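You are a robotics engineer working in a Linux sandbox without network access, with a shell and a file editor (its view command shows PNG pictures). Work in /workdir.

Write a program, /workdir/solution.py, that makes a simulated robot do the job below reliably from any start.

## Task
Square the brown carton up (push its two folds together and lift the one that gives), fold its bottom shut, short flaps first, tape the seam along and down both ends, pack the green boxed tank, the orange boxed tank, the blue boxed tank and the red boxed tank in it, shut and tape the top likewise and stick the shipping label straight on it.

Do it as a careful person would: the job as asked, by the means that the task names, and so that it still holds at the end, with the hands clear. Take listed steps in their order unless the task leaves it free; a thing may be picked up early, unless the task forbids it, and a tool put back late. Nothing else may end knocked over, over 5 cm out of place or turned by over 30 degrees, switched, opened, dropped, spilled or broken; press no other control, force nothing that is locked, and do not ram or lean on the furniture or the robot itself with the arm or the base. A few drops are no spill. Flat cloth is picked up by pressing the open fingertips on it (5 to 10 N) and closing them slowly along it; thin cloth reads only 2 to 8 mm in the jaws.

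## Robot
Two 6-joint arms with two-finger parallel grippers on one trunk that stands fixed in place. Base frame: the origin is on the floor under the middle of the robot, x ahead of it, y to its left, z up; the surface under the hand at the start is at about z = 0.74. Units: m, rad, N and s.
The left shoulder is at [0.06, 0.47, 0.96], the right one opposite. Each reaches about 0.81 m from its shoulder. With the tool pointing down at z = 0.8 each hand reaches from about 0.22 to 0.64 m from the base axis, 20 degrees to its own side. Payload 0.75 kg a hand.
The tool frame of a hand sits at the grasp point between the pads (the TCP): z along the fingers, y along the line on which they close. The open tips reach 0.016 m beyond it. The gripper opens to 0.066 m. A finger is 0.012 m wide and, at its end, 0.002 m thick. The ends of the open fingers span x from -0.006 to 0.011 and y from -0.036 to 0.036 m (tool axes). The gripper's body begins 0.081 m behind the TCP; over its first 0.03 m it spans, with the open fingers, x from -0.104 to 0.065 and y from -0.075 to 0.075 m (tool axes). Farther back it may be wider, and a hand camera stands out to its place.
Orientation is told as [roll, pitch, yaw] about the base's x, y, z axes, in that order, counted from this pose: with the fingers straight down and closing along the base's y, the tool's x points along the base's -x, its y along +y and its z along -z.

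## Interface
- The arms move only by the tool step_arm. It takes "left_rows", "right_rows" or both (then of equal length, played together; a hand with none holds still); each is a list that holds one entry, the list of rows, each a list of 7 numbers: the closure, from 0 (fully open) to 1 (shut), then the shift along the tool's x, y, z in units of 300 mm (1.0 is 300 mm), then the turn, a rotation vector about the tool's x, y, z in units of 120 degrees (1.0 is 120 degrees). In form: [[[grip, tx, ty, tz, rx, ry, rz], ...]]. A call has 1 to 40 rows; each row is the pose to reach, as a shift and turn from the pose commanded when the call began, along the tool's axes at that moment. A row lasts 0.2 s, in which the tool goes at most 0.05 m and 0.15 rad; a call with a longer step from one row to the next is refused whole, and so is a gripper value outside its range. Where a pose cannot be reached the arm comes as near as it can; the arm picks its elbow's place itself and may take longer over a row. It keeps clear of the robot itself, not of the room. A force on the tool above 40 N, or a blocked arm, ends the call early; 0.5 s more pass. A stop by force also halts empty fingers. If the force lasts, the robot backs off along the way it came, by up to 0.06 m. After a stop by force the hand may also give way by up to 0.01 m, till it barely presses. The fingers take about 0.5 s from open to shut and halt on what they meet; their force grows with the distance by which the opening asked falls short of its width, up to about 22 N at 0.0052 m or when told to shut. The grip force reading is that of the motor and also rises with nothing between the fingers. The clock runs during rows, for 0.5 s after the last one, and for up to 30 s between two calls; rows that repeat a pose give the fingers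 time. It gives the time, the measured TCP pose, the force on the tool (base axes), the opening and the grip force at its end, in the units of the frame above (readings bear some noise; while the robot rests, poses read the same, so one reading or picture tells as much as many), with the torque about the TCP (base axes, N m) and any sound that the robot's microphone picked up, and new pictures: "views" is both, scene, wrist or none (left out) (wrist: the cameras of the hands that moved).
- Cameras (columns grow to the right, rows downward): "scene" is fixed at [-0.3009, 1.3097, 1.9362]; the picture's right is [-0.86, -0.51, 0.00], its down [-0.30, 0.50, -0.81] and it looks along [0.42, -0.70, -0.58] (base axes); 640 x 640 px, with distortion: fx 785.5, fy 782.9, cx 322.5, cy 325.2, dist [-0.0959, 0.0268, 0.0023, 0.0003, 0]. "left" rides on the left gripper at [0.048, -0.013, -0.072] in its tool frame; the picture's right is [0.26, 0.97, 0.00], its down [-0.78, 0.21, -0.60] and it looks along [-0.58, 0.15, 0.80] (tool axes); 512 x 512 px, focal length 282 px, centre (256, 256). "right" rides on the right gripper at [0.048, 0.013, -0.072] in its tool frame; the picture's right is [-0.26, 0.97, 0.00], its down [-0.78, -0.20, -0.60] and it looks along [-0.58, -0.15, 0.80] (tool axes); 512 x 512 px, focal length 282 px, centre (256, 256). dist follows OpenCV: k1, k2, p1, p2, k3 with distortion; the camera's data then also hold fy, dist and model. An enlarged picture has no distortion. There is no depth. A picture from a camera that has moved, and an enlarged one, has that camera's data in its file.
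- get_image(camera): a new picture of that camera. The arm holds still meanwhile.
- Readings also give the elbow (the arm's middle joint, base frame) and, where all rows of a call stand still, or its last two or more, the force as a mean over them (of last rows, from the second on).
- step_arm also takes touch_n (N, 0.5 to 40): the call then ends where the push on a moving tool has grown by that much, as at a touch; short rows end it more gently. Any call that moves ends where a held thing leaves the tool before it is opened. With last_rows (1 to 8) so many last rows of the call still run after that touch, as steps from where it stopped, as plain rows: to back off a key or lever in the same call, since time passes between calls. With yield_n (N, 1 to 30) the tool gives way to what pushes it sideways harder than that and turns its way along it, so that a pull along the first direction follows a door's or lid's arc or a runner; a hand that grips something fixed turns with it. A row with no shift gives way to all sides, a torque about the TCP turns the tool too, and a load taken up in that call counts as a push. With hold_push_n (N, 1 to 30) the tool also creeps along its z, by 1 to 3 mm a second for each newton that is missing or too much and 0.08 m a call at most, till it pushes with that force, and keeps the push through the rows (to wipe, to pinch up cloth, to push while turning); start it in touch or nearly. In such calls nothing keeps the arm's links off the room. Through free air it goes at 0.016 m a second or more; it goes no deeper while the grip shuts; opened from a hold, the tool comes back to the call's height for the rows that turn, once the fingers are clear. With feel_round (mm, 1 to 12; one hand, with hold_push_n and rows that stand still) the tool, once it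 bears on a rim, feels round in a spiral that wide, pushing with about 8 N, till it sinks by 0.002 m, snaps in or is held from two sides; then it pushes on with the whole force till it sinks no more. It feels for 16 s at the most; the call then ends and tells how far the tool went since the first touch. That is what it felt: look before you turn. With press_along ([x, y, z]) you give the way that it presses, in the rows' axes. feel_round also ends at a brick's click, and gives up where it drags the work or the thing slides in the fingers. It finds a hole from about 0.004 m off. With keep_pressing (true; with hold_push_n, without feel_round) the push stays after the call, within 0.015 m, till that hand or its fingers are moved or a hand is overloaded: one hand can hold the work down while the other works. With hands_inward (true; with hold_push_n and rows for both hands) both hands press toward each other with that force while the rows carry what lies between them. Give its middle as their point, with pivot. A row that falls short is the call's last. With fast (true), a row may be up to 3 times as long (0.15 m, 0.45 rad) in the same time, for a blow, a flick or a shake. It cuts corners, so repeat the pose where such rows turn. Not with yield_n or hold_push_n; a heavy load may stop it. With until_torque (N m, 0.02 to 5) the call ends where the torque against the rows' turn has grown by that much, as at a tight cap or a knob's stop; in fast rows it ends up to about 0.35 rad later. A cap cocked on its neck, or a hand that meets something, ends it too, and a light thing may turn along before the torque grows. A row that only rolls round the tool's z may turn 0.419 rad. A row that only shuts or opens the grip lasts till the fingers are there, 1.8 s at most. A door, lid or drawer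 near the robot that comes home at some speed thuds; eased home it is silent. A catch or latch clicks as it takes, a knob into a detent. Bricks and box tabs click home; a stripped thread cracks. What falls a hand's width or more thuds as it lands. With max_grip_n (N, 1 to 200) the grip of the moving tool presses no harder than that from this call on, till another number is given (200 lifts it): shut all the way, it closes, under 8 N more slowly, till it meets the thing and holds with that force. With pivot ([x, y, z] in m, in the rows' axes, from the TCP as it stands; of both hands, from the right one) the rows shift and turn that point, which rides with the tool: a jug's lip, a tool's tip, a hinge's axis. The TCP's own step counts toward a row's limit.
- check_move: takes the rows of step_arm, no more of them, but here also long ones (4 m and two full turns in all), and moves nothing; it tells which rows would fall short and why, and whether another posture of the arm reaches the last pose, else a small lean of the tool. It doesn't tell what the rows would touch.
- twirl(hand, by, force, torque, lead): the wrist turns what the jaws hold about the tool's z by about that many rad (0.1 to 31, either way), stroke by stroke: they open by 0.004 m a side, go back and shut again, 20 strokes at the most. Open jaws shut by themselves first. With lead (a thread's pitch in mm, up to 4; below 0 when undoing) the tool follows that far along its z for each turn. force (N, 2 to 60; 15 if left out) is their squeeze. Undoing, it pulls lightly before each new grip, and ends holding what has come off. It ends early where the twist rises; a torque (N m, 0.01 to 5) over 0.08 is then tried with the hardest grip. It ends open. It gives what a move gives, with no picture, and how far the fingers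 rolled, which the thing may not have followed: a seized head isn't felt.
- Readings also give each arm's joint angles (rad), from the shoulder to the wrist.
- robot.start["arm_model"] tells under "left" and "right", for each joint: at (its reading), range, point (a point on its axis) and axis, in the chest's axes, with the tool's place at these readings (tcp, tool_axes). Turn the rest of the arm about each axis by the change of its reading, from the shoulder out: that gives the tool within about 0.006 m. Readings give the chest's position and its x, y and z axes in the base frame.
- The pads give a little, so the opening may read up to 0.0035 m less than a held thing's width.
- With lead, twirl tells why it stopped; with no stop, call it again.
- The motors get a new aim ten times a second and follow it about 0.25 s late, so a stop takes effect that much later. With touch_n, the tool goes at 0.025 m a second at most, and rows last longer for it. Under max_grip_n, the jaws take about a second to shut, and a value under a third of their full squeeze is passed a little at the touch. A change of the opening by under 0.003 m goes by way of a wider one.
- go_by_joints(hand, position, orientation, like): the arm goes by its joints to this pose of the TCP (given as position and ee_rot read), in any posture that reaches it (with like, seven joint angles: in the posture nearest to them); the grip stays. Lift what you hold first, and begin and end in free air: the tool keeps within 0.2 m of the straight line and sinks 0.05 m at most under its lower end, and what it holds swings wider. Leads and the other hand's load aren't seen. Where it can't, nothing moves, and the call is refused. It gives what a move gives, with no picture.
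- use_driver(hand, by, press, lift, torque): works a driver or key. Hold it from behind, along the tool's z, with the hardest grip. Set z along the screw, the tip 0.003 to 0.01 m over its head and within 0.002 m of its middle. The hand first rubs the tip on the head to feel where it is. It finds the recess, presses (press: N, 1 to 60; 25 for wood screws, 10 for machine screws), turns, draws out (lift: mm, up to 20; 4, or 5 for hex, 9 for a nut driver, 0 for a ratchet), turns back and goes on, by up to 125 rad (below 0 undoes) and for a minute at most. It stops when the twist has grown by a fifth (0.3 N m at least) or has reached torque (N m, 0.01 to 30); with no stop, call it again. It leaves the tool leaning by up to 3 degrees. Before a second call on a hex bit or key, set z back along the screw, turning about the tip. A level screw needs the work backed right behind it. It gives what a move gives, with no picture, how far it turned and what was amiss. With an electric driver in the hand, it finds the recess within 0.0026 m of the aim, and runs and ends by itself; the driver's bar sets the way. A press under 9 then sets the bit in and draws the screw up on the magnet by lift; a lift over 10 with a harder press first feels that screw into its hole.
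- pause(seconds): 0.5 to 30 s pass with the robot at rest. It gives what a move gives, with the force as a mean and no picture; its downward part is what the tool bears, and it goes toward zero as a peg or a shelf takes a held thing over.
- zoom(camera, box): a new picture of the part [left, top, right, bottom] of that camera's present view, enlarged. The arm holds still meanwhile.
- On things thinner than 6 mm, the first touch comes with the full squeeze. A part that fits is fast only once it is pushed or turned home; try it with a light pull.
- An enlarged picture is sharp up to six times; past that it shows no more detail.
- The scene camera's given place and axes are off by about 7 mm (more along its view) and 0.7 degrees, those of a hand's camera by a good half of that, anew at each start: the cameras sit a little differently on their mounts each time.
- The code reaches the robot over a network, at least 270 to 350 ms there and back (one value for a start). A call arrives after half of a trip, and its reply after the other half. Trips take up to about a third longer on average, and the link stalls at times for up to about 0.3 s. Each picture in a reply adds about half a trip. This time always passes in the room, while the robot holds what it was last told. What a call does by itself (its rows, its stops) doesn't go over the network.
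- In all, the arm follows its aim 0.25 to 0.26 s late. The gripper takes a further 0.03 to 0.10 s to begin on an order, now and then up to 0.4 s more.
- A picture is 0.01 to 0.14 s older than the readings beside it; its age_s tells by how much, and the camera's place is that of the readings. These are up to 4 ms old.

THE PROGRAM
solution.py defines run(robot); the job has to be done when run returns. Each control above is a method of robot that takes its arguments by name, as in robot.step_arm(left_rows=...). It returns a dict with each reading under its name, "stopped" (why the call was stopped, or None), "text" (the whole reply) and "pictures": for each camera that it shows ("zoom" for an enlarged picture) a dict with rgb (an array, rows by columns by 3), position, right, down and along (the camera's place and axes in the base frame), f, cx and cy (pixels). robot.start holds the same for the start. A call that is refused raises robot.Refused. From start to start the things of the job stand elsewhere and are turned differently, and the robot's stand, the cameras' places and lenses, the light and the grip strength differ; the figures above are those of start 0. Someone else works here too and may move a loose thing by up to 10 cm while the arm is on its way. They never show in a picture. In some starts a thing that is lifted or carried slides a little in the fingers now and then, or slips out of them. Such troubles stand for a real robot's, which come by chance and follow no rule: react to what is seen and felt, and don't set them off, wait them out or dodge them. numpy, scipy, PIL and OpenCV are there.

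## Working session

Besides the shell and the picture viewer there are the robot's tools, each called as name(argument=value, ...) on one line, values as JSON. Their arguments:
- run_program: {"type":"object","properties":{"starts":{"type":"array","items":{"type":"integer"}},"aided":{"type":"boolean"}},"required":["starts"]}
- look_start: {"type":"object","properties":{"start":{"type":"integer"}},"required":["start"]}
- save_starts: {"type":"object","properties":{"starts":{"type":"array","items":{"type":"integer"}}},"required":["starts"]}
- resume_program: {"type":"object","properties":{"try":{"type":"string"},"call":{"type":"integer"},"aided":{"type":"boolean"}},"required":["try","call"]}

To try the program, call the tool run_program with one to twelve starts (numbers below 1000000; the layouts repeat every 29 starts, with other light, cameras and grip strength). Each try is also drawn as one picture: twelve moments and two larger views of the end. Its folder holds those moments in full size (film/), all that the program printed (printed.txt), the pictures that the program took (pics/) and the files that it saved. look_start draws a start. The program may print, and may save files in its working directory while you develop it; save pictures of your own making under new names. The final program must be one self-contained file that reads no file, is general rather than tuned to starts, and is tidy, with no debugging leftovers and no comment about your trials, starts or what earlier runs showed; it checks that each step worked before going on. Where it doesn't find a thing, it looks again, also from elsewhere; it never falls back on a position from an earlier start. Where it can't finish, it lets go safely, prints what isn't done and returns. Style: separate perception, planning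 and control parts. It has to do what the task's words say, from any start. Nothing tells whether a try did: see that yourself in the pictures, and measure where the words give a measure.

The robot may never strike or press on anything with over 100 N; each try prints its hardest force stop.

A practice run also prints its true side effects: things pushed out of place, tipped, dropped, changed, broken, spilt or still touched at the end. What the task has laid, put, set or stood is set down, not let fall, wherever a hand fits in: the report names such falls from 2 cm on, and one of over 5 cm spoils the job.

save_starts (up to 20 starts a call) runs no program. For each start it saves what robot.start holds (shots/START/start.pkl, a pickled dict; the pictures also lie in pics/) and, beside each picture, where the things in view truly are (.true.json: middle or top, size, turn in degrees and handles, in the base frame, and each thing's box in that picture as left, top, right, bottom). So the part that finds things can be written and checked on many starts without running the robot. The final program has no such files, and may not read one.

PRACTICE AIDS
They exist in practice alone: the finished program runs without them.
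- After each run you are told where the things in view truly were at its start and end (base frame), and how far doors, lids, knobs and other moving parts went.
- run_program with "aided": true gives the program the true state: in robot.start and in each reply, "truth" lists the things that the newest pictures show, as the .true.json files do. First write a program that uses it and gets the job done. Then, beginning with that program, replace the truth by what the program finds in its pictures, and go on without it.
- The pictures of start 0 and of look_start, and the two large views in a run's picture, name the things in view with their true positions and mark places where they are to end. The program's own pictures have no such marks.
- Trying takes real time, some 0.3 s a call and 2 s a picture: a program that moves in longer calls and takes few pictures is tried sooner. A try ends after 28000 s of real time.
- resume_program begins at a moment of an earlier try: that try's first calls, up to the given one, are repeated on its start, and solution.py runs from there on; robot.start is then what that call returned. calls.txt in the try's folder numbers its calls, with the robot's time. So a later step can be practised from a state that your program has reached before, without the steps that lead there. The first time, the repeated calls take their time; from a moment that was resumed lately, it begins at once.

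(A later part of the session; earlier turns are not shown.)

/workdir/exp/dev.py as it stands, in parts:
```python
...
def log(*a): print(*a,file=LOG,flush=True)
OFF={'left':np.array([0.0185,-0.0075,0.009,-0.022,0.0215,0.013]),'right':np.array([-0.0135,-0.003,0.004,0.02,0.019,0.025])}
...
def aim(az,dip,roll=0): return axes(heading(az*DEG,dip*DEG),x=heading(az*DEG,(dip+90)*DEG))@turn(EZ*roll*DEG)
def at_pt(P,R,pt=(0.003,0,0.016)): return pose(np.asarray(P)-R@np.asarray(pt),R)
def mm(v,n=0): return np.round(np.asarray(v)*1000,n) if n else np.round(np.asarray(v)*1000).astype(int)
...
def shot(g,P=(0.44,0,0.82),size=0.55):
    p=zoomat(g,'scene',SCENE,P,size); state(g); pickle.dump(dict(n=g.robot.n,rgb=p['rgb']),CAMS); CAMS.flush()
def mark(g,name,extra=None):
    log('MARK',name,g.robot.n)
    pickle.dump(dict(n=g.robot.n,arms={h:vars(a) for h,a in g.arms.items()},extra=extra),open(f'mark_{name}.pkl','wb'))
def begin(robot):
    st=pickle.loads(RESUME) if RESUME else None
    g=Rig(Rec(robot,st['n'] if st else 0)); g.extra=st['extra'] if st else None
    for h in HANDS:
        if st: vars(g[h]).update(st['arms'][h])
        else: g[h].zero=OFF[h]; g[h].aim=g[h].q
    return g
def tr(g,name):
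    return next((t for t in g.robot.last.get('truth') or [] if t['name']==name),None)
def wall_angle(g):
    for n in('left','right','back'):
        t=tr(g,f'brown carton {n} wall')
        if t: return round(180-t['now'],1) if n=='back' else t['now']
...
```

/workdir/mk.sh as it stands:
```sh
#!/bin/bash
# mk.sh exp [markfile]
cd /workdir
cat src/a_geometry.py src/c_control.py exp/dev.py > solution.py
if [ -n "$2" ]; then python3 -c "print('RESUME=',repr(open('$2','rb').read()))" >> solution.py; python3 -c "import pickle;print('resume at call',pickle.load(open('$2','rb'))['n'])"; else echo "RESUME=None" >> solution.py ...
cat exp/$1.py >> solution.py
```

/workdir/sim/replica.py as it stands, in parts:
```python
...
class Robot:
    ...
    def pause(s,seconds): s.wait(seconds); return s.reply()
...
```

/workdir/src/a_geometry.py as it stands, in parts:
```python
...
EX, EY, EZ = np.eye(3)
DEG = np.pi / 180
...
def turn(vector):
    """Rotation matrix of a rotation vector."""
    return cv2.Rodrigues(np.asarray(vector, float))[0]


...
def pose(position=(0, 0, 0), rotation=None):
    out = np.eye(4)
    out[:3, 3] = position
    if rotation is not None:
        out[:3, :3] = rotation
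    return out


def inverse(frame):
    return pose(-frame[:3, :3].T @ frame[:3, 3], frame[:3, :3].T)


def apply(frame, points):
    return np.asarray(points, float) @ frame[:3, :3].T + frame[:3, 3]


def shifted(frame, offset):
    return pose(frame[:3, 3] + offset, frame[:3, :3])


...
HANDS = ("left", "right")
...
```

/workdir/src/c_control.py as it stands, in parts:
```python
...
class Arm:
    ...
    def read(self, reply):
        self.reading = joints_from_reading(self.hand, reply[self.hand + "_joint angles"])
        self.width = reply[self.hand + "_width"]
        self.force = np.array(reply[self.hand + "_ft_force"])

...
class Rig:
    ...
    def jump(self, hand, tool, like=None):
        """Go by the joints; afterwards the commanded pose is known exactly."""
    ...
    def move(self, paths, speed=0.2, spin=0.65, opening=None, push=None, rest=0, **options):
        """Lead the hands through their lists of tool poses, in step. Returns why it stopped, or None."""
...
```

```bash
cd /workdir && cat sim/replica.py && cat loc.py
```

```text
"""My own rough MuJoCo replica of the cell, built from measurements, for designing motions."""
import mujoco,numpy as np,cv2,json,pickle,os
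from scipy.spatial import ConvexHull
exec(open('/workdir/src/a_geometry.py').read())
K=np.array([62,240,210,78,37,12.0]); SAGK=np.array([43,380,330,60,150,30]); PLAY=np.array([0.003,0.011,0.009,0.002,0.002,0.003])
MASSES=((1,0.79,(0.02,0,0.2)),(2,0.73,(0,0,0.186)),(5,0.72,(-0.008,0,0.1)))
MOUNT={"left": pose([0.0485,-0.013,-0.0725],turn([-0.5437,-0.418,1.265])),"right": pose([0.0482,0.013,-0.072],turn([-0.4476,-0.5825,1.76]))}
def S(v): return ' '.join(f'{x:.6g}' for x in np.ravel(v))
def Q(R): return S(np.roll(Rotation.from_matrix(R).as_quat(),1))
def box(name,lo,hi,extra=''):
    lo,hi=np.array(lo,float),np.array(hi,float); return f'<geom name="{name}" type="box" pos="{S((lo+hi)/2)}" size="{S(abs(hi-lo)/2)}" {extra}/>'
def arm(h,play):
    c='class="arm"'; J=lambda j:f'<joint name="{h}{j}" axis="{S(JOINT_AXIS[j])}" frictionloss="{play[j]*K[j]}" damping="{K[j]*0.08}" armature="{[.15,.15,.1,.03,.02,.01][j]}" solreffriction="0.004 1" solimpfriction="0.999 0.9999 0.001"/>'
    s=1 if h=='right' else -1
    fing=''.join(f'<body name="{h}f{k}" gravcomp="1"><joint name="{h}f{k}" type="slide" axis="0 {1-2*k} 0" range="0 0.033" armature="1" damping="150"/><geom name="{h}.finger{k}" type="mesh" mesh="finger{k}" {c} mass="0.02" priority="1" friction="1.0 0.002 0.0001" condim="4"/></body>' for k in(0,1))
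    return f'''<body pos="{S(SHOULDER[h])}" gravcomp="1">{J(0)}<geom name="{h}.base" type="cylinder" size="0.05 0.03" {c} mass=".2"/>
<body gravcomp="1">{J(1)}<geom name="{h}.upper" type="capsule" fromto="0 0 0.02 0 0 0.3" size="0.025" {c} mass=".79"/>
<body pos="{S(LINK[1])}" gravcomp="1">{J(2)}<geom name="{h}.elbow" size="0.045" {c} mass=".2"/><geom name="{h}.fore" type="capsule" fromto="0 0 0.03 0 0 0.26" size="0.028" {c} mass=".5"/>
<body pos="0 0 0.3" gravcomp="1">{J(3)}<geom name="{h}.wrist" size="0.038" {c} mass=".1"/><body gravcomp="1">{J(4)}<geom name="{h}.wrist2" type="capsule" fromto="0 0 0 0 0 0.03" size="0.03" {c} mass=".1"/>
<body name="{h}tool" pos="0 0 {HAND_LENGTH}" gravcomp="1">{J(5)}
{box(h+'.motor',(-.03,-.03,-.165),(.03,.03,-.096),c+' mass=".35"')}{box(h+'.rail',(-.02,-.075,-.096),(.02,.075,-.072),c+' mass=".1"')}
{box(h+'.bracket',(-.104,-.024,-.137),(-.06,.024,-.092),c+' mass=".05"')}{box(h+'.strut',(-.06,-.012,-.137),(-.03,.012,-.115),c+' mass=".01"')}{box(h+'.cam',(.041,s*.015-.012,-.092),(.065,s*.015+.012,-.068),c+' mass=".01"')}{fing}
</body></body></body></body></body></body>'''.replace('class="arm"',f'class="arm" contype="{2 if s>0 else 4}" conaffinity="{5 if s>0 else 3}"')
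def wall(name,L,H,inner,P):
    """frame: x along the wall from its hinge, y inward, z up"""
    m=lambda a:f'class="card" mass="{a*P["density"]}"'; out=box('carton.'+name,(0,-.003,-H),(L,0,H),m(L*2*H))
    for e,s in(('top',1),('bottom',-1)):
        out+=f'<body name="{name} {e}" pos="0 0 {s*H}"><joint name="{name} {e}" axis="{-s} 0 0" range="{P["flap_range"]}" stiffness="{P["kflap"]*L}" damping="{0.03*L}" frictionloss="{P["fr"]*L}" armature="2e-5"/>'+box(f'carton.{name}-{e}',(.003,-.003,0),(L-.003,0,s*.0795),m(L*.08))+'</body>'
    return out+inner
def carton(T,P):
    hinge=lambda n,s:f'<joint name="{n}" axis="0 0 {s}" ref="{np.pi/2}" range="{2*DEG} {P["wall_max"]*DEG}" stiffness="{P["kwall"] if n=="w0" else 0}" frictionloss="{P["fr"]*.38 if n=="w0" else 0}" damping="0.004" armature="1e-4"/>'
    R=turn(EZ*np.pi/2); nest=lambda n,j,s,L,inner:f'<body name="{n}" pos="{L} 0 0" quat="{Q(R)}">{hinge(j,s)}{inner}</body>'
    x=nest('left','w0',-1,.25,wall('left',.16,.047,nest('back','w1',1,.16,wall('back',.25,.0505,nest('right','w2',-1,.25,wall('right',.16,.047,'',P)),P)),P))
    return f'<body name="front" pos="{S(T[:3,3])}" quat="{Q(T[:3,:3])}"><freejoint/>'+wall('front',.25,.0505,x,P)+'</body>'
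PARAMS=dict(density=0.52,kwall=0.21,kflap=0.55,fr=0.04,keep=0.6,flap_range='-2.2 3.0',wall_max=178,mu=0.35,mu_card=0.4)
def layout(n):
    p=f'/workdir/sim/layouts.json'; return json.load(open(p))[str(n)]
class Robot:
    class Refused(Exception): pass
    def __init__(s,n=0,seed=0,noise=1.0,**over):
        P=s.P=dict(PARAMS,**over); L=s.L=layout(n); rng=s.rng=np.random.default_rng(seed); rx,ry=L['room']
        free=lambda name,c,yaw,g:f'<body name="{name}" pos="{S(c)}" quat="{Q(turn(EZ*yaw*DEG))}"><freejoint/>{g}</body>'
        c,yaw=L['carton']; R=turn(EZ*(yaw+90)*DEG)@np.c_[EY,EZ,EX]; T=pose(np.array([c[0],c[1],.7431])-.125*R[:,0],R)
        cols=dict(green='.2 .45 .15 1',orange='.9 .5 .1 1',blue='.1 .3 .7 1',red='.7 .15 .12 1')
        things=''.join(free('tank '+k,[*v[0][:2],.7611],v[1],box('tank.'+k,(-.0575,-.026,-.021),(.0575,.026,.021),f'mass=".08" rgba="{cols[k]}"')) for k,v in L['tanks'].items())
        things+=free('gun',[*L['gun'][0][:2],.7691],L['gun'][1],box('gun.handle',(-.1535,-.0295,-.015),(-.031,-.0075,.015),'mass=".06" rgba=".7 .1 .1 1"')+box('gun.plate',(-.041,-.04,-.029),(.08,.021,-.027),'mass=".05" rgba=".8 .8 .8 1"')+box('gun.plate2',(.08,-.055,-.029),(.14,-.03,-.027),'mass=".02" rgba=".8 .8 .8 1"')+'<geom name="gun.roll" type="cylinder" pos=".031 .009 0" size=".0535 .025" mass=".19" rgba=".7 .45 .15 1"/><geom name="gun.roller" type="cylinder" pos=".141 -.05 0" size=".012 .026" mass=".02" rgba=".1 .1 .1 1" priority="2" friction=".15"/>'+box('gun.blade',(.128,-.03,-.025),(.131,-.025,.025),'mass=".003"'))
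        lc,ly=L['label']; d=heading((ly+90)*DEG)
        things+=free('feeder',[*(np.array(lc)+.026*d)[:2],.7776],ly+90,box('feeder',(-.059,-.06,-.0375),(.059,.06,.0375),'mass=".6" rgba=".12 .13 .16 1"')+box('label',(-.083,-.038,.037),(.031,.038,.038),'mass=".001" rgba="1 1 1 1"'))
        st=box('table',(.24+rx,-.53+ry-.1,.70),(.78+rx,.5+ry,.74),'rgba=".6 .66 .72 1"')+box('stand',(-.2,-.65,.7),(.19,.65,.83),'rgba=".2 .2 .2 1"')+box('wall',(.8+rx,-1,.7),(.82+rx,1,1.2),'rgba=".85 .85 .8 1"')
        st+=f'<geom name="leaflet" type="box" pos="{.655+rx} {.26+ry} .873" size=".003 .21 .149" euler="0 0.47 0" rgba=".95 .95 .9 1"/>'
        fv=lambda k:S([[x,(1-2*k)*y,z] for z,xs,t in((.016,(-.002,.008),.002),(-.03,(-.019,.019),.022),(-.05,(-.027,.027),.0255),(-.072,(-.02,.02),.0255)) for x in xs for y in(0,t)])
        s.play={h:PLAY*(1+noise*rng.normal(0,.15,6)) for h in HANDS}; s.err={h:noise*rng.normal(0,.002,6) for h in HANDS}
        xml=f'''<mujoco><compiler angle="radian"/><option timestep="0.001" integrator="implicitfast" cone="elliptic" impratio="10"><flag multiccd="enable"/></option>
<default><geom friction="{P['mu']}" solref="0.003 1" solimp="0.97 0.995 0.0005"/><default class="arm"><geom rgba=".25 .25 .27 1" friction=".5"/></default><default class="card"><geom rgba=".72 .55 .35 1" friction="{min(P['mu'],P['mu_card'])}"/></default></default>
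<asset><mesh name="finger0" vertex="{fv(0)}"/><mesh name="finger1" vertex="{fv(1)}"/></asset>
<worldbody>{st}{things}{carton(T,P)}{''.join(arm(h,s.play[h]) for h in HANDS)}</worldbody>
<contact>{''.join(f'<exclude body1="{a}" body2="{b}"/>' for a,b in(('front','right'),('front','back'),('left','right')))}{''.join(f'<exclude body1="{h}f0" body2="{h}f1"/>' for h in HANDS)}</contact>
<equality><joint joint1="w1" joint2="w0" solref=".002 1" solimp=".999 .9999 .001"/><joint joint1="w2" joint2="w0" solref=".002 1" solimp=".999 .9999 .001"/>{''.join(f'<joint joint1="{h}f0" joint2="{h}f1" solref=".003 1" solimp=".99 .999 .001"/>' for h in HANDS)}</equality>
<actuator>{''.join(''.join(f'<position joint="{h}{j}" kp="{K[j]}"/>' for j in range(6))+''.join(f'<position joint="{h}f{k}" kp="8460" forcerange="-22 22"/>' for k in(0,1)) for h in HANDS)}</actuator></mujoco>'''
        m=s.m=mujoco.MjModel.from_xml_string(xml); d=s.d=mujoco.MjData(m)
        s.adr={h:m.joint(h+'0').qposadr[0] for h in HANDS}; s.dof={h:m.joint(h+'0').dofadr[0] for h in HANDS}
        s.flaps=[f'{w} {e}' for e in('bottom','top') for w in('front','left','back','right')]
        s.creases=np.array([m.joint(n).qposadr[0] for n in['w0']+s.flaps]); m.qpos_spring[s.creases]=0; m.qpos_spring[s.creases[0]]=2*DEG
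        for n in('w0','w1','w2'): d.joint(n).qpos=2*DEG
        s.qc={}; s.cmd={}; s.grip={h:0 for h in HANDS}
        for h in HANDS:
            s.qc[h]=joints_from_reading(h,L['q'][h]); s.cmd[h]=forward(h,s.qc[h]); d.qpos[s.adr[h]:s.adr[h]+8]=[*(s.qc[h]+s.err[h]),.033,.033]
        s.queue=[]; s.touched={}; s.frames=[]; s.hulls={}; s.hook=None; s.wait(0.5); d.time=0; s.frames=[]; s.first={t['id']:t for t in s.truth()}; s.start=s.reply()
        s.start['pictures']={}
    def tick(s):
        m,d=s.m,s.d; s.queue.append({h:(s.qc[h].copy(),s.grip[h]) for h in HANDS}); now=s.queue[0]
        if len(s.queue)>8: s.queue.pop(0)
        for i,h in enumerate(HANDS):
            q,c=now[h]; d.ctrl[8*i:8*i+8]=[*(q+s.err[h]),*[.033*(1-c)-(.003 if c>=1 else 0)]*2]
            if len(s.frames)==0 or round(d.time/.02)%5==0:
                F=link_frames(h,q); t=np.zeros(6)
                for l,ms,cc in MASSES:
                    p=apply(F[l],cc)
                    for j in range(1,l+1): r=p-F[j][:3,3]; a=F[j][:3,:3]@JOINT_AXIS[j]; t[j]+=9.81*ms*(r[0]*a[1]-r[1]*a[0])
                d.qfrc_applied[s.dof[h]:s.dof[h]+6]=t*K/SAGK
        mujoco.mj_step(m,d,20)
        a=d.qpos[s.creases]; r=m.qpos_spring[s.creases]; k=s.P['keep']
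        m.qpos_spring[s.creases]=np.clip(np.where(a>0,np.maximum(r,k*a),np.minimum(r,k*a)),a-1.3,a+1.3)
        for g1,g2 in d.contact.geom[d.contact.dist<0]:
            s.touched.setdefault((g1,g2),[]).append(d.time)
        if round(d.time/.02)%10==0: s.frames.append((d.time,d.qpos.copy()))
        if s.hook: s.hook(s)
    def wait(s,t):
        for _ in range(round(t/.02)): s.tick()
    def q(s,h): return s.d.qpos[s.adr[h]:s.adr[h]+6]-s.err[h]
    def wrench(s,h):
        F=link_frames(h,s.q(h)); ax=np.array([F[j][:3,:3]@JOINT_AXIS[j] for j in range(6)]); J=np.c_[np.cross(ax,F[-1][:3,3]-np.array([f[:3,3] for f in F[:6]])),ax]
        t=(s.d.qfrc_actuator+s.d.qfrc_applied)[s.dof[h]:s.dof[h]+6]; return -np.linalg.solve(J.T@J+1e-5*np.eye(6),J.T@t)
    def body(s,n): b=s.d.body(n); return pose(b.xpos,b.xmat.reshape(3,3))
    def truth(s):
        def one(name,id,T,**k): return dict(name=name,id=id,centre=T[:3,3].round(3).tolist(),yaw=round(np.arctan2(T[1,0],T[0,0])/DEG),tilt=round(np.arccos(np.clip(T[2,2],-1,1))/DEG),pose=T,**k)
        F=s.body('front'); th=round(s.d.joint('w0').qpos[0]/DEG,1)
        out=[one('brown carton','carton',F@pose([.125,-.0015,0],np.c_[-EX,EZ,EY]))]
        for w,L in(('left',.16),('back',.25),('right',.16)): out.append(dict(name=f'brown carton {w} wall',id=w,now=round(180-th,1) if w=='back' else th,centre=apply(s.body(w),[L/2,-.0015,0]).tolist(),axis=(-F[:3,2]).tolist()))
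        for n in s.flaps:
            L=.25 if n[0] in'fb' else .16; B=s.body(n); out.append(dict(name=f'brown carton {n} flap',id=n,now=round(s.d.joint(n).qpos[0]/DEG,1),pivot=apply(B,[L/2,0,0]).tolist()))
        G=s.body('gun'); out.append(one('red tape gun','gun',G,handles=[apply(G,[-.0935,-.018,0]).tolist()]))
        out+=[one('boxed tank',k,s.body('tank '+k)) for k in s.L['tanks']]; out.append(one('shipping label','label',s.body('feeder')@pose([-.026,0,.0375],turn(-EZ*np.pi/2))))
        return out
    def reply(s,stopped=None):
        r=dict(stopped=stopped,text='',time=round(s.d.time,1),truth=s.truth())
        for h in HANDS:
            T=forward(h,s.q(h)); w=s.wrench(h)
            r.update({h+'_position':T[:3,3].tolist(),h+'_ee_rot':rotation_to_reading(T[:3,:3]),h+'_joint angles':np.round(joints_to_reading(h,s.q(h)),3).tolist(),h+'_ft_force':w[:3].round(1).tolist(),h+'_wrist_torque':w[3:].round(2).tolist(),h+'_width':round(s.d.qpos[s.adr[h]+6:s.adr[h]+8].sum(),4),h+'_grasp_force':0})
        return r
    def solve(s,h,T,near):
        q,sp=nearest_posture(h,T,near); lim=np.minimum(q-JOINT_LOW,JOINT_HIGH-q)
        if sp<0 or lim.min()<0: s.bad(h,'REACH' if sp<0 else f'LIMIT{lim.argmin()}')
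        return np.clip(q,JOINT_LOW,JOINT_HIGH)
    def bad(s,h,w): s.touched.setdefault((h,w),[]).append(s.d.time)
    def glide(s,to,t):
        a={h:s.qc[h] for h in to}; n=round(t/.02)
        for i in range(n):
            for h in to: s.qc[h]=a[h]+(to[h]-a[h])*(i+1)/n
            s.tick()
    def step_arm(s,**k):
        s.wait(.16); hs=[h for h in HANDS if h+'_rows' in k]; c0=dict(s.cmd); stopped=None
        for h in hs:
            if 'max_grip_n' in k: f=min(22,k['max_grip_n']); i=8*HANDS.index(h)+6; s.m.actuator_forcerange[i:i+2]=[-f,22]
        for i in range(len(k[hs[0]+'_rows'][0])):
            to={}; t=.2
            for h in hs:
                r=np.array(k[h+'_rows'][0][i]); T=c0[h]@pose(r[1:4]*.3,turn(r[4:]*120*DEG)); dd,da=apart(T,s.cmd[h])
                if dd>.0501 or da>.1501: raise s.Refused('step')
                to[h]=s.solve(h,T,s.qc[h]); jump=np.abs(to[h]-s.qc[h]).max(); t=max(t,jump/2)
                if jump>0.5: s.bad(h,'WHIRL')
                if r[0]!=s.grip[h] and dd<1e-4: t=.6
                s.cmd[h]=T; s.grip[h]=r[0]
            s.glide(to,t)
            if max(np.linalg.norm(s.wrench(h)[:3]) for h in hs)>40:
                stopped='the force on the tool passed its limit'
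                for h in hs: s.qc[h]=s.q(h).copy(); s.cmd[h]=forward(h,s.qc[h])
                break
        s.wait(.5); r=s.reply(stopped); s.wait(.16); return r
    def go_by_joints(s,hand,position,orientation,like=None):
        T=pose(position,rotation_from_reading(orientation)); q=s.solve(hand,T,joints_from_reading(hand,like)); s.cmd[hand]=T
        s.glide({hand:q},max(1.2,np.abs(q-s.qc[hand]).max()/1.2)); s.wait(.8); return s.reply()
    def pause(s,seconds): s.wait(seconds); return s.reply()
    def get_image(s,camera,box=None):
        r=s.reply(); r['pictures']={n:dict(rgb=np.zeros((512,512,3),np.uint8),f=282,cx=256,cy=256) for n in(camera,'zoom')}; return r
    zoom=get_image
    # ---- reports and drawing
    def report(s):
        out={}
        for (a,b),ts in s.touched.items():
            if not isinstance(a,str):
                a,b=sorted([s.m.geom(a).name,s.m.geom(b).name]); ga,gb=a.split('.')[0],b.split('.')[0]
                if ga==gb=='carton' or ('table' in(a,b) and not {ga,gb}&set(HANDS)) or ('finger' in b and ga in('carton','gun')): continue
                if ga in('carton','gun') and gb not in HANDS: a=ga
            out.setdefault(f'{a}~{b}',[]).extend(ts)
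        print('CONTACTS',*[f'{k}@{min(v):.1f}-{max(v):.1f}' for k,v in sorted(out.items(),key=lambda kv:min(kv[1]))])
        print('MOVED',*[f"{t['id']} {1000*np.linalg.norm(np.subtract(t['centre'],s.first[t['id']]['centre'])):.0f}" for t in s.truth() if 'yaw' in t and np.linalg.norm(np.subtract(t['centre'],s.first[t['id']]['centre']))>.004])
    def hull(s,g):
        if g not in s.hulls:
            m=s.m; z=m.geom_size[g]; t=m.geom_type[g]; A=np.arange(10)*np.pi/5
            if t==6: V=np.array([[x,y,w] for x in(-1,1) for y in(-1,1) for w in(-1,1)])*z
            elif t==7: i=m.geom_dataid[g]; V=m.mesh_vert[m.mesh_vertadr[i]:][:m.mesh_vertnum[i]].astype(float)
            else:
                rings=[(1,z[1])] if t==5 else [(1,z[1]*(t==3)+.3*z[0]),(.5,z[1]*(t==3)+.9*z[0])]
                V=np.array([[r*z[0]*np.cos(a),r*z[0]*np.sin(a),w*h] for a in A for r,h in rings for w in(-1,1)])
            E=np.unique(ConvexHull(V).equations.round(4),axis=0); s.hulls[g]=(V,[(e,np.where(abs(V@e[:3]+e[3])<3e-4)[0]) for e in E])
        return s.hulls[g]
    def draw(s,time,az=0,el=35,at=(.42,0,.86),span=.8,n=400):
        t,q=min(s.frames,key=lambda f:abs(f[0]-time)); d=mujoco.MjData(s.m); d.qpos=q; mujoco.mj_kinematics(s.m,d)
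        R=axes(heading(az*DEG,el*DEG),y=-EZ-.01*heading(az*DEG)); im=np.full((n,n,3),235,np.uint8); Z=np.full((n,n),9.,np.float32); sc=n/span; light=unit([-.3,-.5,-.8])
        for g in range(s.m.ngeom):
            name=s.m.geom(g).name
            if name=='wall' or (name=='stand' and el<20 and abs(az)<60) or (name=='leaflet' and abs(az)>110): continue
            V,faces=s.hull(g); G=R.T@d.geom_xmat[g].reshape(3,3); W=V@G.T+R.T@(d.geom_xpos[g]-at); px=W[:,:2]*sc+n/2
            for e,idx in faces:
                nn=G@e[:3]
                if nn[2]>-1e-2: continue
                P=cv2.convexHull(px[idx].round().astype(np.int32))[:,0]; lo=np.clip(P.min(0),0,n); hi=np.clip(P.max(0)+1,0,n)
                if (hi<=lo).any(): continue
                M=np.zeros((hi[1]-lo[1],hi[0]-lo[0]),np.uint8); cv2.fillConvexPoly(M,P-lo,1)
                if s.m.geom_type[g]>=6: cv2.polylines(M,[P-lo],True,2)
                v,u=np.mgrid[lo[1]:hi[1],lo[0]:hi[0]]; p=W[idx[0]]; z=np.clip(p[2]-(nn[0]*((u-n/2)/sc-p[0])+nn[1]*((v-n/2)/sc-p[1]))/nn[2],W[idx,2].min(),W[idx,2].max())
                zz=Z[lo[1]:hi[1],lo[0]:hi[0]]; ok=(M>0)&(z<zz); zz[ok]=z[ok]; col=s.m.geom_rgba[g][2::-1]*255*(.55+.6*max(0,nn@light))
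                im[lo[1]:hi[1],lo[0]:hi[0]][ok]=np.clip(np.where(M[ok][:,None]==2,col*.55,col),0,255)
        cv2.putText(im,f'{t:.1f}',(3,14),0,.5,(0,0,200)); return im
    def film(s,times,cols=4,n=360,out='/tmp/m.png',views=({},)):
        ims=[s.draw(t,n=n,**v) for v in views for t in times]
        while len(ims)%cols: ims.append(0*ims[0])
        cv2.imwrite(out,np.vstack([np.hstack(ims[i:i+cols]) for i in range(0,len(ims),cols)]))
#!/usr/bin/env python3
"""loc.py [layout] [key=value..]: run solution.py on the local replica; t=1,2,3 draws those times; v=az,el,span"""
import sys,os,time,traceback; sys.path.insert(0,'/workdir/sim')
import replica,numpy as np
kw=dict(a.split('=') for a in sys.argv[1:] if '=' in a); pos=[a for a in sys.argv[1:] if '=' not in a]
times=kw.pop('t',None); views=kw.pop('v','20,35,0.8'); cols=int(kw.pop('cols',4)); px=int(kw.pop('n',330)); quiet=kw.pop('q',None); src=kw.pop('src','/workdir/solution.py')
d=f'/tmp/loc{os.getpid()}'; os.makedirs(d,exist_ok=True); os.chdir(d)
S={'LOCAL':True}; exec(compile(open(src).read(),src,'exec'),S)
r=replica.Robot(int(pos[0]) if pos else 0,**{k:eval(v) for k,v in kw.items()}); t0=time.time()
try: S['run'](r)
except Exception: traceback.print_exc(limit=-3)
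if os.path.exists('log.txt'): os.system(f"sed 's/  */ /g' log.txt | tail -n {quiet or 200}")
r.report(); print(f'sim {r.d.time:.0f}s wall {time.time()-t0:.0f}s'); os.system(f'rm -r {d}')
if times:
    T=np.linspace(*eval(times.replace(':',','))) if ':' in times else eval('['+times+']')
    r.film(T,cols,px,views=[dict(zip(('az','el','span'),eval(v))) for v in views.split('/')])
```

```bash
cd /workdir && python3 - <<'E'
import re
s=open('exp/dev.py').read()
s=s.replace("        else: g[h].zero=OFF[h]; g[h].aim=g[h].q","        elif 'LOCAL' not in globals(): g[h].zero=OFF[h]; g[h].aim=g[h].q")
open('exp/dev.py','w').write(s)
E
cat > exp/w1.py <<'E'
def run(robot):
    g=begin(robot)
    c=tr(g,'brown carton'); M=pose([*c['centre'][:2],0],turn(EZ*(c['yaw']+90)*DEG)); u=M[:3,1]
    R={'left':aim(-90,72,180),'right':aim(90,73,0)}; pt={'left':[0.008,0,0.016],'right':[-0.002,0,0.016]}
    def T(h,y,z): return M@at_pt([0,y,z],R[h],pt[h])
    def pts(tag=''):
        log(g.robot.n,g.robot.time,tag,'th',wall_angle(g),*[f"{mm(apply(g[h].tool,pt[h]))} F{g[h].force.round()}" for h in HANDS],(tr(g,'brown carton') or {}).get('centre'))
    g.jump('left',T('left',0.133,0.80)); g.jump('right',T('right',-0.295,0.80))
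    g.move({'left':T('left',0.133,0.75),'right':T('right',-0.295,0.752)})
    g.move({'left':T('left',0.133,0.739),'right':T('right',-0.295,0.7435)},speed=0.02); pts('down')
    yl=apply(inverse(M)@g['left'].tool,pt['left'])[1]
    g.move({'right':T('right',yl-0.408,0.745)},speed=0.03); pts('in')
    g.move({h:g[h].goal for h in HANDS},push={'left':-u*18,'right':u*20}); pts('push')
    yl=apply(inverse(M)@g['left'].tool,pt['left'])[1]; yb=yl-0.25
    def arc(a): return T('right',yb-0.16*np.cos(a*DEG)-0.003*np.sin(a*DEG),0.743+0.16*np.sin(a*DEG)-0.003-0.012*(a/90)**2)
    last=2
    for th,f in ((10,20),(18,8),(30,3),(45,1),(72,0)):
        path=[arc(a) for a in np.linspace(last,th,4)[1:]]; last=th
        g.move({'right':path,'left':[g['left'].goal]*3},speed=0.04,push={'right':f*u,'left':-0.9*f*u}); pts(th)
    g.move({'right':[arc(a) for a in(60,50,40)]+[shifted(arc(a),[0,-.004,-.004]) for a in (30,20,12)]},speed=0.08); pts('eased')
    # pin
    def pin(dx,z): return M@at_pt([-0.118+dx,yb+0.10,z],aim(0,52,180))
    g.move({'left':shifted(g['left'].goal,[0,0.003,0.12])})
    g.jump('left',pin(-0.03,0.87),like=g['left'].aim); g.move({'left':[pin(-0.025,0.77),pin(0,0.752)]},speed=0.1); g.move({'left':pin(0,0.742)},speed=0.02); pts('pinned'); shot(g)
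    mark(g,'pinned',dict(M=M,yb=yb))
    def wall(a,r=0.14):
        d=np.array([0,-np.cos(a*DEG),np.sin(a*DEG)]); n=np.array([0,-np.sin(a*DEG),-np.cos(a*DEG)])
        return M@at_pt(np.array([-0.02,yb,0.743])+r*d+0.003*n,aim(90,np.interp(a,[10,45,90,150],[45,10,25,70])))
    g.move({'right':[shifted(wall(12),[0,-0.03,0.0])]},speed=0.08)
    last=12
    for th,hold,back in((90,0,30),(90,20,30),(110,0,40),(125,0,55),(140,0,65)):
        g.move({'right':[wall(a) for a in np.linspace(last,th,9)]},speed=0.1); pts(th)
        if hold: g.robot.pause(seconds=hold)
        if th==140: shot(g)
        g.move({'right':[wall(a) for a in np.linspace(th,back,9)]},speed=0.1); pts('back'); last=back
        g.robot.pause(seconds=2); pts('rest'); mark(g,f'over{th}',dict(M=M,yb=yb))
    shot(g)
E
./mk.sh w1 && ./loc.py 0 t=14:48:8 v=20,25,0.8
```

```text
4 7.4 down th 1.9 [439 203 742] F[-7. 4. 12.] [ 441 -217 751] F[-8. -2. 15.] [0.44, 0.07, 0.741]
5 9.0 in th 1.8 [439 203 742] F[-7. 4. 12.] [ 441 -210 745] F[-14. -10. 8.] [0.44, 0.076, 0.742]
6 10.2 push th 1.8 [440 203 742] F[-7. 22. 12.] [ 441 -210 745] F[-14. -30. 8.] [0.44, 0.076, 0.742]
7 11.6 10 th 10.0 [440 203 742] F[-7. 22. 12.] [ 441 -208 768] F[ -2. -23. -5.] [0.44, 0.075, 0.742]
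8 13.1 18 th 17.9 [440 203 742] F[-7. 11. 12.] [ 441 -204 789] F[ -1. -11. -5.] [0.44, 0.075, 0.742]
9 14.9 30 th 29.5 [440 203 742] F[-7. 6. 12.] [ 442 -192 819] F[-1. -6. -5.] [0.44, 0.074, 0.742]
10 16.9 45 th 43.9 [440 203 742] F[-7. 5. 12.] [ 442 -170 851] F[-1. -5. -4.] [0.441, 0.074, 0.742]
11 19.7 72 th 73.9 [440 203 742] F[-7. 4. 12.] [ 443 -101 887] F[-16. -14. 2.] [0.441, 0.073, 0.743]
 STOP 12 the force on the tool passed its limit
12 20.9 eased th 65.9 [440 203 742] F[-7. 4. 12.] [ 441 -122 872] F[-15. -14. 3.] [0.44, 0.073, 0.742]
 STOP 15 the force on the tool passed its limit
 STOP 16 the force on the tool passed its limit
16 28.6 pinned th 139.9 [297 45 815] F[ 0. -1. 9.] [ 443 -124 869] F[-9. -9. 2.] [0.407, -0.051, 0.794]
 [407 -51 794] y-55 t24|Bb -13.8|Bt 4.1|backw 40.1|Fb -3.1|Ft 0.5|Lb 18.8|Lt -2.1|leftw 139.9|Rb -1.5|Rt -2.0|rightw 139.9|red tape gun [ 458 -321 769] y0 t0|shipping label [ 555 -450 815] y-90 t0
MARK pinned 17
 STOP 18 the force on the tool passed its limit
 STOP 19 the force on the tool passed its limit
19 31.1 90 th 137.3 [297 46 815] F[ 0. -1. 10.] [ 442 -142 844] F[-14. -12. 2.] [0.409, -0.049, 0.792]
 STOP 20 the force on the tool passed its limit
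20 32.3 back th 138.5 [297 46 815] F[ 0. -2. 10.] [ 443 -134 849] F[-14. -9. 5.] [0.414, -0.039, 0.794]
21 34.5 rest th 138.4 [297 46 815] F[ 0. -2. 10.] [ 443 -134 849] F[-14. -9. 5.] [0.414, -0.039, 0.794]
MARK over90 21
 STOP 22 the force on the tool passed its limit
22 35.5 90 th 132.6 [296 46 815] F[ 0. -1. 10.] [ 443 -146 840] F[-12. -9. 5.] [0.416, -0.039, 0.789]
24 58.9 back th 108.6 [296 46 814] F[ 0. -0. 10.] [ 419 -158 821] F[ 11. 4. -10.] [0.428, -0.029, 0.75]
25 61.1 rest th 108.5 [296 46 814] F[ 0. -0. 10.] [ 419 -158 821] F[ 11. 4. -10.] [0.428, -0.029, 0.75]
MARK over90 25
 STOP 26 the force on the tool passed its limit
26 63.8 110 th 118.7 [296 46 814] F[ 0. -0. 9.] [419 -30 888] F[2. 1. 7.] [0.441, 0.035, 0.748]
 STOP 27 the force on the tool passed its limit
27 65.0 back th 120.3 [296 46 814] F[ 0. -0. 9.] [421 -18 881] F[3. 2. 6.] [0.44, 0.045, 0.749]
28 67.1 rest th 120.0 [296 46 814] F[ 0. -0. 9.] [421 -18 881] F[3. 2. 6.] [0.44, 0.045, 0.749]
MARK over110 28
 STOP 29 the force on the tool passed its limit
29 68.2 125 th 118.3 [296 46 814] F[ 0. -0. 9.] [412 -33 869] F[-14. -9. 6.] [0.441, 0.045, 0.749]
 STOP 30 the force on the tool passed its limit
30 69.4 back th 117.8 [296 46 814] F[ 0. -0. 9.] [421 -21 862] F[9. 6. 1.] [0.437, 0.054, 0.748]
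31 71.6 rest th 117.8 [296 46 814] F[ 0. -0. 9.] [421 -21 862] F[9. 6. 1.] [0.437, 0.054, 0.748]
MARK over125 31
 STOP 32 the force on the tool passed its limit
32 72.6 140 th 115.2 [296 46 814] F[ 0. -0. 9.] [411 -35 860] F[-14. -9. 6.] [0.437, 0.054, 0.747]
 [437 54 747] y-59 t7|Bb -18.2|Bt -1.4|backw 65.1|Fb -15.2|Ft 15.9|Lb 25.3|Lt 7.6|leftw 114.9|Rb 30.3|Rt -19.7|rightw 114.9|red tape gun [ 458 -321 769] y0 t0|shipping label [ 555 -450 815] y-90 t0
 STOP 34 the force on the tool passed its limit
34 73.7 back th 115.9 [296 46 814] F[ 0. -0. 9.] [411 -37 853] F[4. 3. 5.] [0.433, 0.056, 0.747]
35 75.8 rest th 113.9 [296 46 814] F[ 0. -0. 9.] [411 -37 853] F[4. 3. 5.] [0.433, 0.056, 0.747]
MARK over140 35
 [433 56 747] y-60 t7|Bb -18.2|Bt -1.4|backw 66.1|Fb -14.8|Ft 15.8|Lb 25.3|Lt 7.3|leftw 113.9|Rb 29.8|Rt -19.8|rightw 113.9|red tape gun [ 458 -321 769] y0 t0|shipping label [ 555 -450 815] y-90 t0
CONTACTS left.finger0~table@6.9-21.5 left.finger1~table@7.0-21.4 carton.back~right.bracket@23.9-23.9 carton.left~left.cam@25.6-31.7 left.bracket~stand@26.2-75.8 carton.left-bottom~left.cam@31.7-62.8 carton.back-bottom~left.cam@58.2-62.1 carton~leaflet@64.4-73.3
MOVED carton 17 gun 5
sim 76s wall 9s
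```

```bash
cd /workdir && sed -i 's/t=(s.d.qfrc_actuator+s.d.qfrc_applied)/t=(s.d.qfrc_actuator+s.d.qfrc_applied+s.d.qfrc_damper)/' sim/replica.py && sed -i 's/aim(0,52,180))/aim(0,58,0))/; s/-0.118+dx/-0.120+dx/' exp/w1.py && ./mk.sh w1 && ./loc.py 0 t=18:46:8 v=20,25,0.8 | cut -c1-150
```

```text
4 7.4 down th 1.9 [439 203 742] F[-7. 4. 12.] [ 441 -217 751] F[-8. -2. 15.] [0.44, 0.07, 0.741]
5 9.0 in th 1.8 [439 203 742] F[-7. 4. 12.] [ 441 -210 745] F[-14. -10. 8.] [0.44, 0.076, 0.742]
6 10.2 push th 1.8 [440 203 742] F[-7. 22. 12.] [ 441 -210 745] F[-14. -30. 8.] [0.44, 0.076, 0.742]
7 11.6 10 th 10.0 [440 203 742] F[-7. 22. 12.] [ 441 -208 768] F[ -2. -23. -5.] [0.44, 0.075, 0.742]
8 13.1 18 th 17.9 [440 203 742] F[-7. 11. 12.] [ 441 -204 789] F[ -1. -11. -5.] [0.44, 0.075, 0.742]
9 14.9 30 th 29.5 [440 203 742] F[-7. 6. 12.] [ 442 -192 819] F[-1. -6. -5.] [0.44, 0.074, 0.742]
10 16.9 45 th 43.9 [440 203 742] F[-7. 5. 12.] [ 442 -170 851] F[-1. -5. -4.] [0.441, 0.074, 0.742]
11 19.7 72 th 73.9 [440 203 742] F[-7. 4. 12.] [ 443 -101 887] F[-16. -14. 2.] [0.441, 0.073, 0.743]
12 22.7 eased th 25.3 [440 203 742] F[-7. 4. 12.] [ 439 -208 769] F[1. 1. 7.] [0.439, 0.074, 0.741]
16 30.0 pinned th 22.8 [317 54 742] F[-6. 16. 11.] [ 439 -208 769] F[1. 1. 7.] [0.445, 0.074, 0.741]
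 [445 74 741] y-91 t0|Bb 2.2|Bt 2.2|backw 157.2|Fb -0.0|Ft 0.0|Lb 0.9|Lt 0.9|leftw 22.8|Rb -1.1|Rt -1.1|rightw 22.8|red tape gun [ 458 -321 769] y0 t0
MARK pinned 17
19 35.0 90 th 91.3 [318 54 742] F[-6. 14. 10.] [422 -50 884] F[-5. -4. -3.] [0.446, 0.075, 0.742]
20 37.5 back th 43.2 [318 54 742] F[-6. 14. 10.] [ 420 -168 814] F[ 11. 3. -10.] [0.446, 0.075, 0.743]
21 39.6 rest th 41.0 [318 54 742] F[-6. 14. 10.] [ 420 -168 814] F[ 11. 3. -10.] [0.446, 0.075, 0.743]
MARK over90 21
22 41.9 90 th 90.9 [318 54 742] F[-5. 14. 9.] [421 -49 885] F[-8. -6. -0.] [0.447, 0.077, 0.742]
24 64.3 back th 43.3 [318 54 741] F[-5. 13. 8.] [ 420 -168 814] F[ 11. 3. -10.] [0.448, 0.078, 0.743]
25 66.5 rest th 41.2 [318 54 741] F[-5. 13. 8.] [ 420 -168 814] F[ 11. 3. -10.] [0.448, 0.078, 0.743]
MARK over90 25
26 69.3 110 th 77.6 [318 54 740] F[-4. 12. 7.] [420 2 880] F[-14. -12. 4.] [0.453, 0.16, 0.742]
27 71.9 back th 42.4 [318 54 740] F[-4. 12. 7.] [ 420 -155 836] F[2. 1. 7.] [0.453, 0.16, 0.743]
28 74.1 rest th 40.8 [318 54 740] F[-4. 12. 7.] [ 420 -155 836] F[2. 1. 7.] [0.453, 0.159, 0.743]
MARK over110 28
29 77.0 125 th 40.0 [318 54 740] F[-4. 11. 7.] [418 37 864] F[-15. -15. 3.] [0.453, 0.159, 0.743]
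30 79.6 back th 39.8 [318 54 740] F[-4. 11. 7.] [ 421 -129 861] F[2. 0. 8.] [0.453, 0.159, 0.743]
31 81.7 rest th 39.6 [318 54 740] F[-4. 11. 7.] [ 421 -129 861] F[2. 0. 8.] [0.453, 0.159, 0.743]
MARK over125 31
32 84.6 140 th 32.7 [318 54 740] F[-4. 11. 7.] [420 64 839] F[-19. -24. 2.] [0.453, 0.164, 0.742]
 [453 164 742] y-90 t1|Bb 7.3|Bt 2.1|backw 147.3|Fb -2.3|Ft 1.1|Lb 4.0|Lt 0.3|leftw 32.7|Rb -4.7|Rt -0.5|rightw 32.7|red tape gun [ 458 -322 769] y0 t
34 87.4 back th 34.9 [318 54 740] F[-4. 11. 7.] [ 421 -108 873] F[2. 0. 8.] [0.453, 0.164, 0.742]
35 89.6 rest th 36.0 [318 54 740] F[-4. 11. 7.] [ 421 -108 873] F[2. 0. 8.] [0.453, 0.164, 0.742]
MARK over140 35
 [453 164 742] y-90 t1|Bb 7.9|Bt 2.8|backw 144.0|Fb -2.3|Ft 1.0|Lb 4.1|Lt 0.5|leftw 36.0|Rb -4.8|Rt -0.9|rightw 36.0|red tape gun [ 458 -322 769] y0 t
CONTACTS left.finger0~table@6.9-23.3 left.finger1~table@7.0-23.3 carton.back-bottom~left.bracket@33.9-69.8 carton~tank.green@68.8-89.6 tank.green~tank
MOVED carton 95 gun 6 green 38 orange 7
sim 90s wall 10s
```

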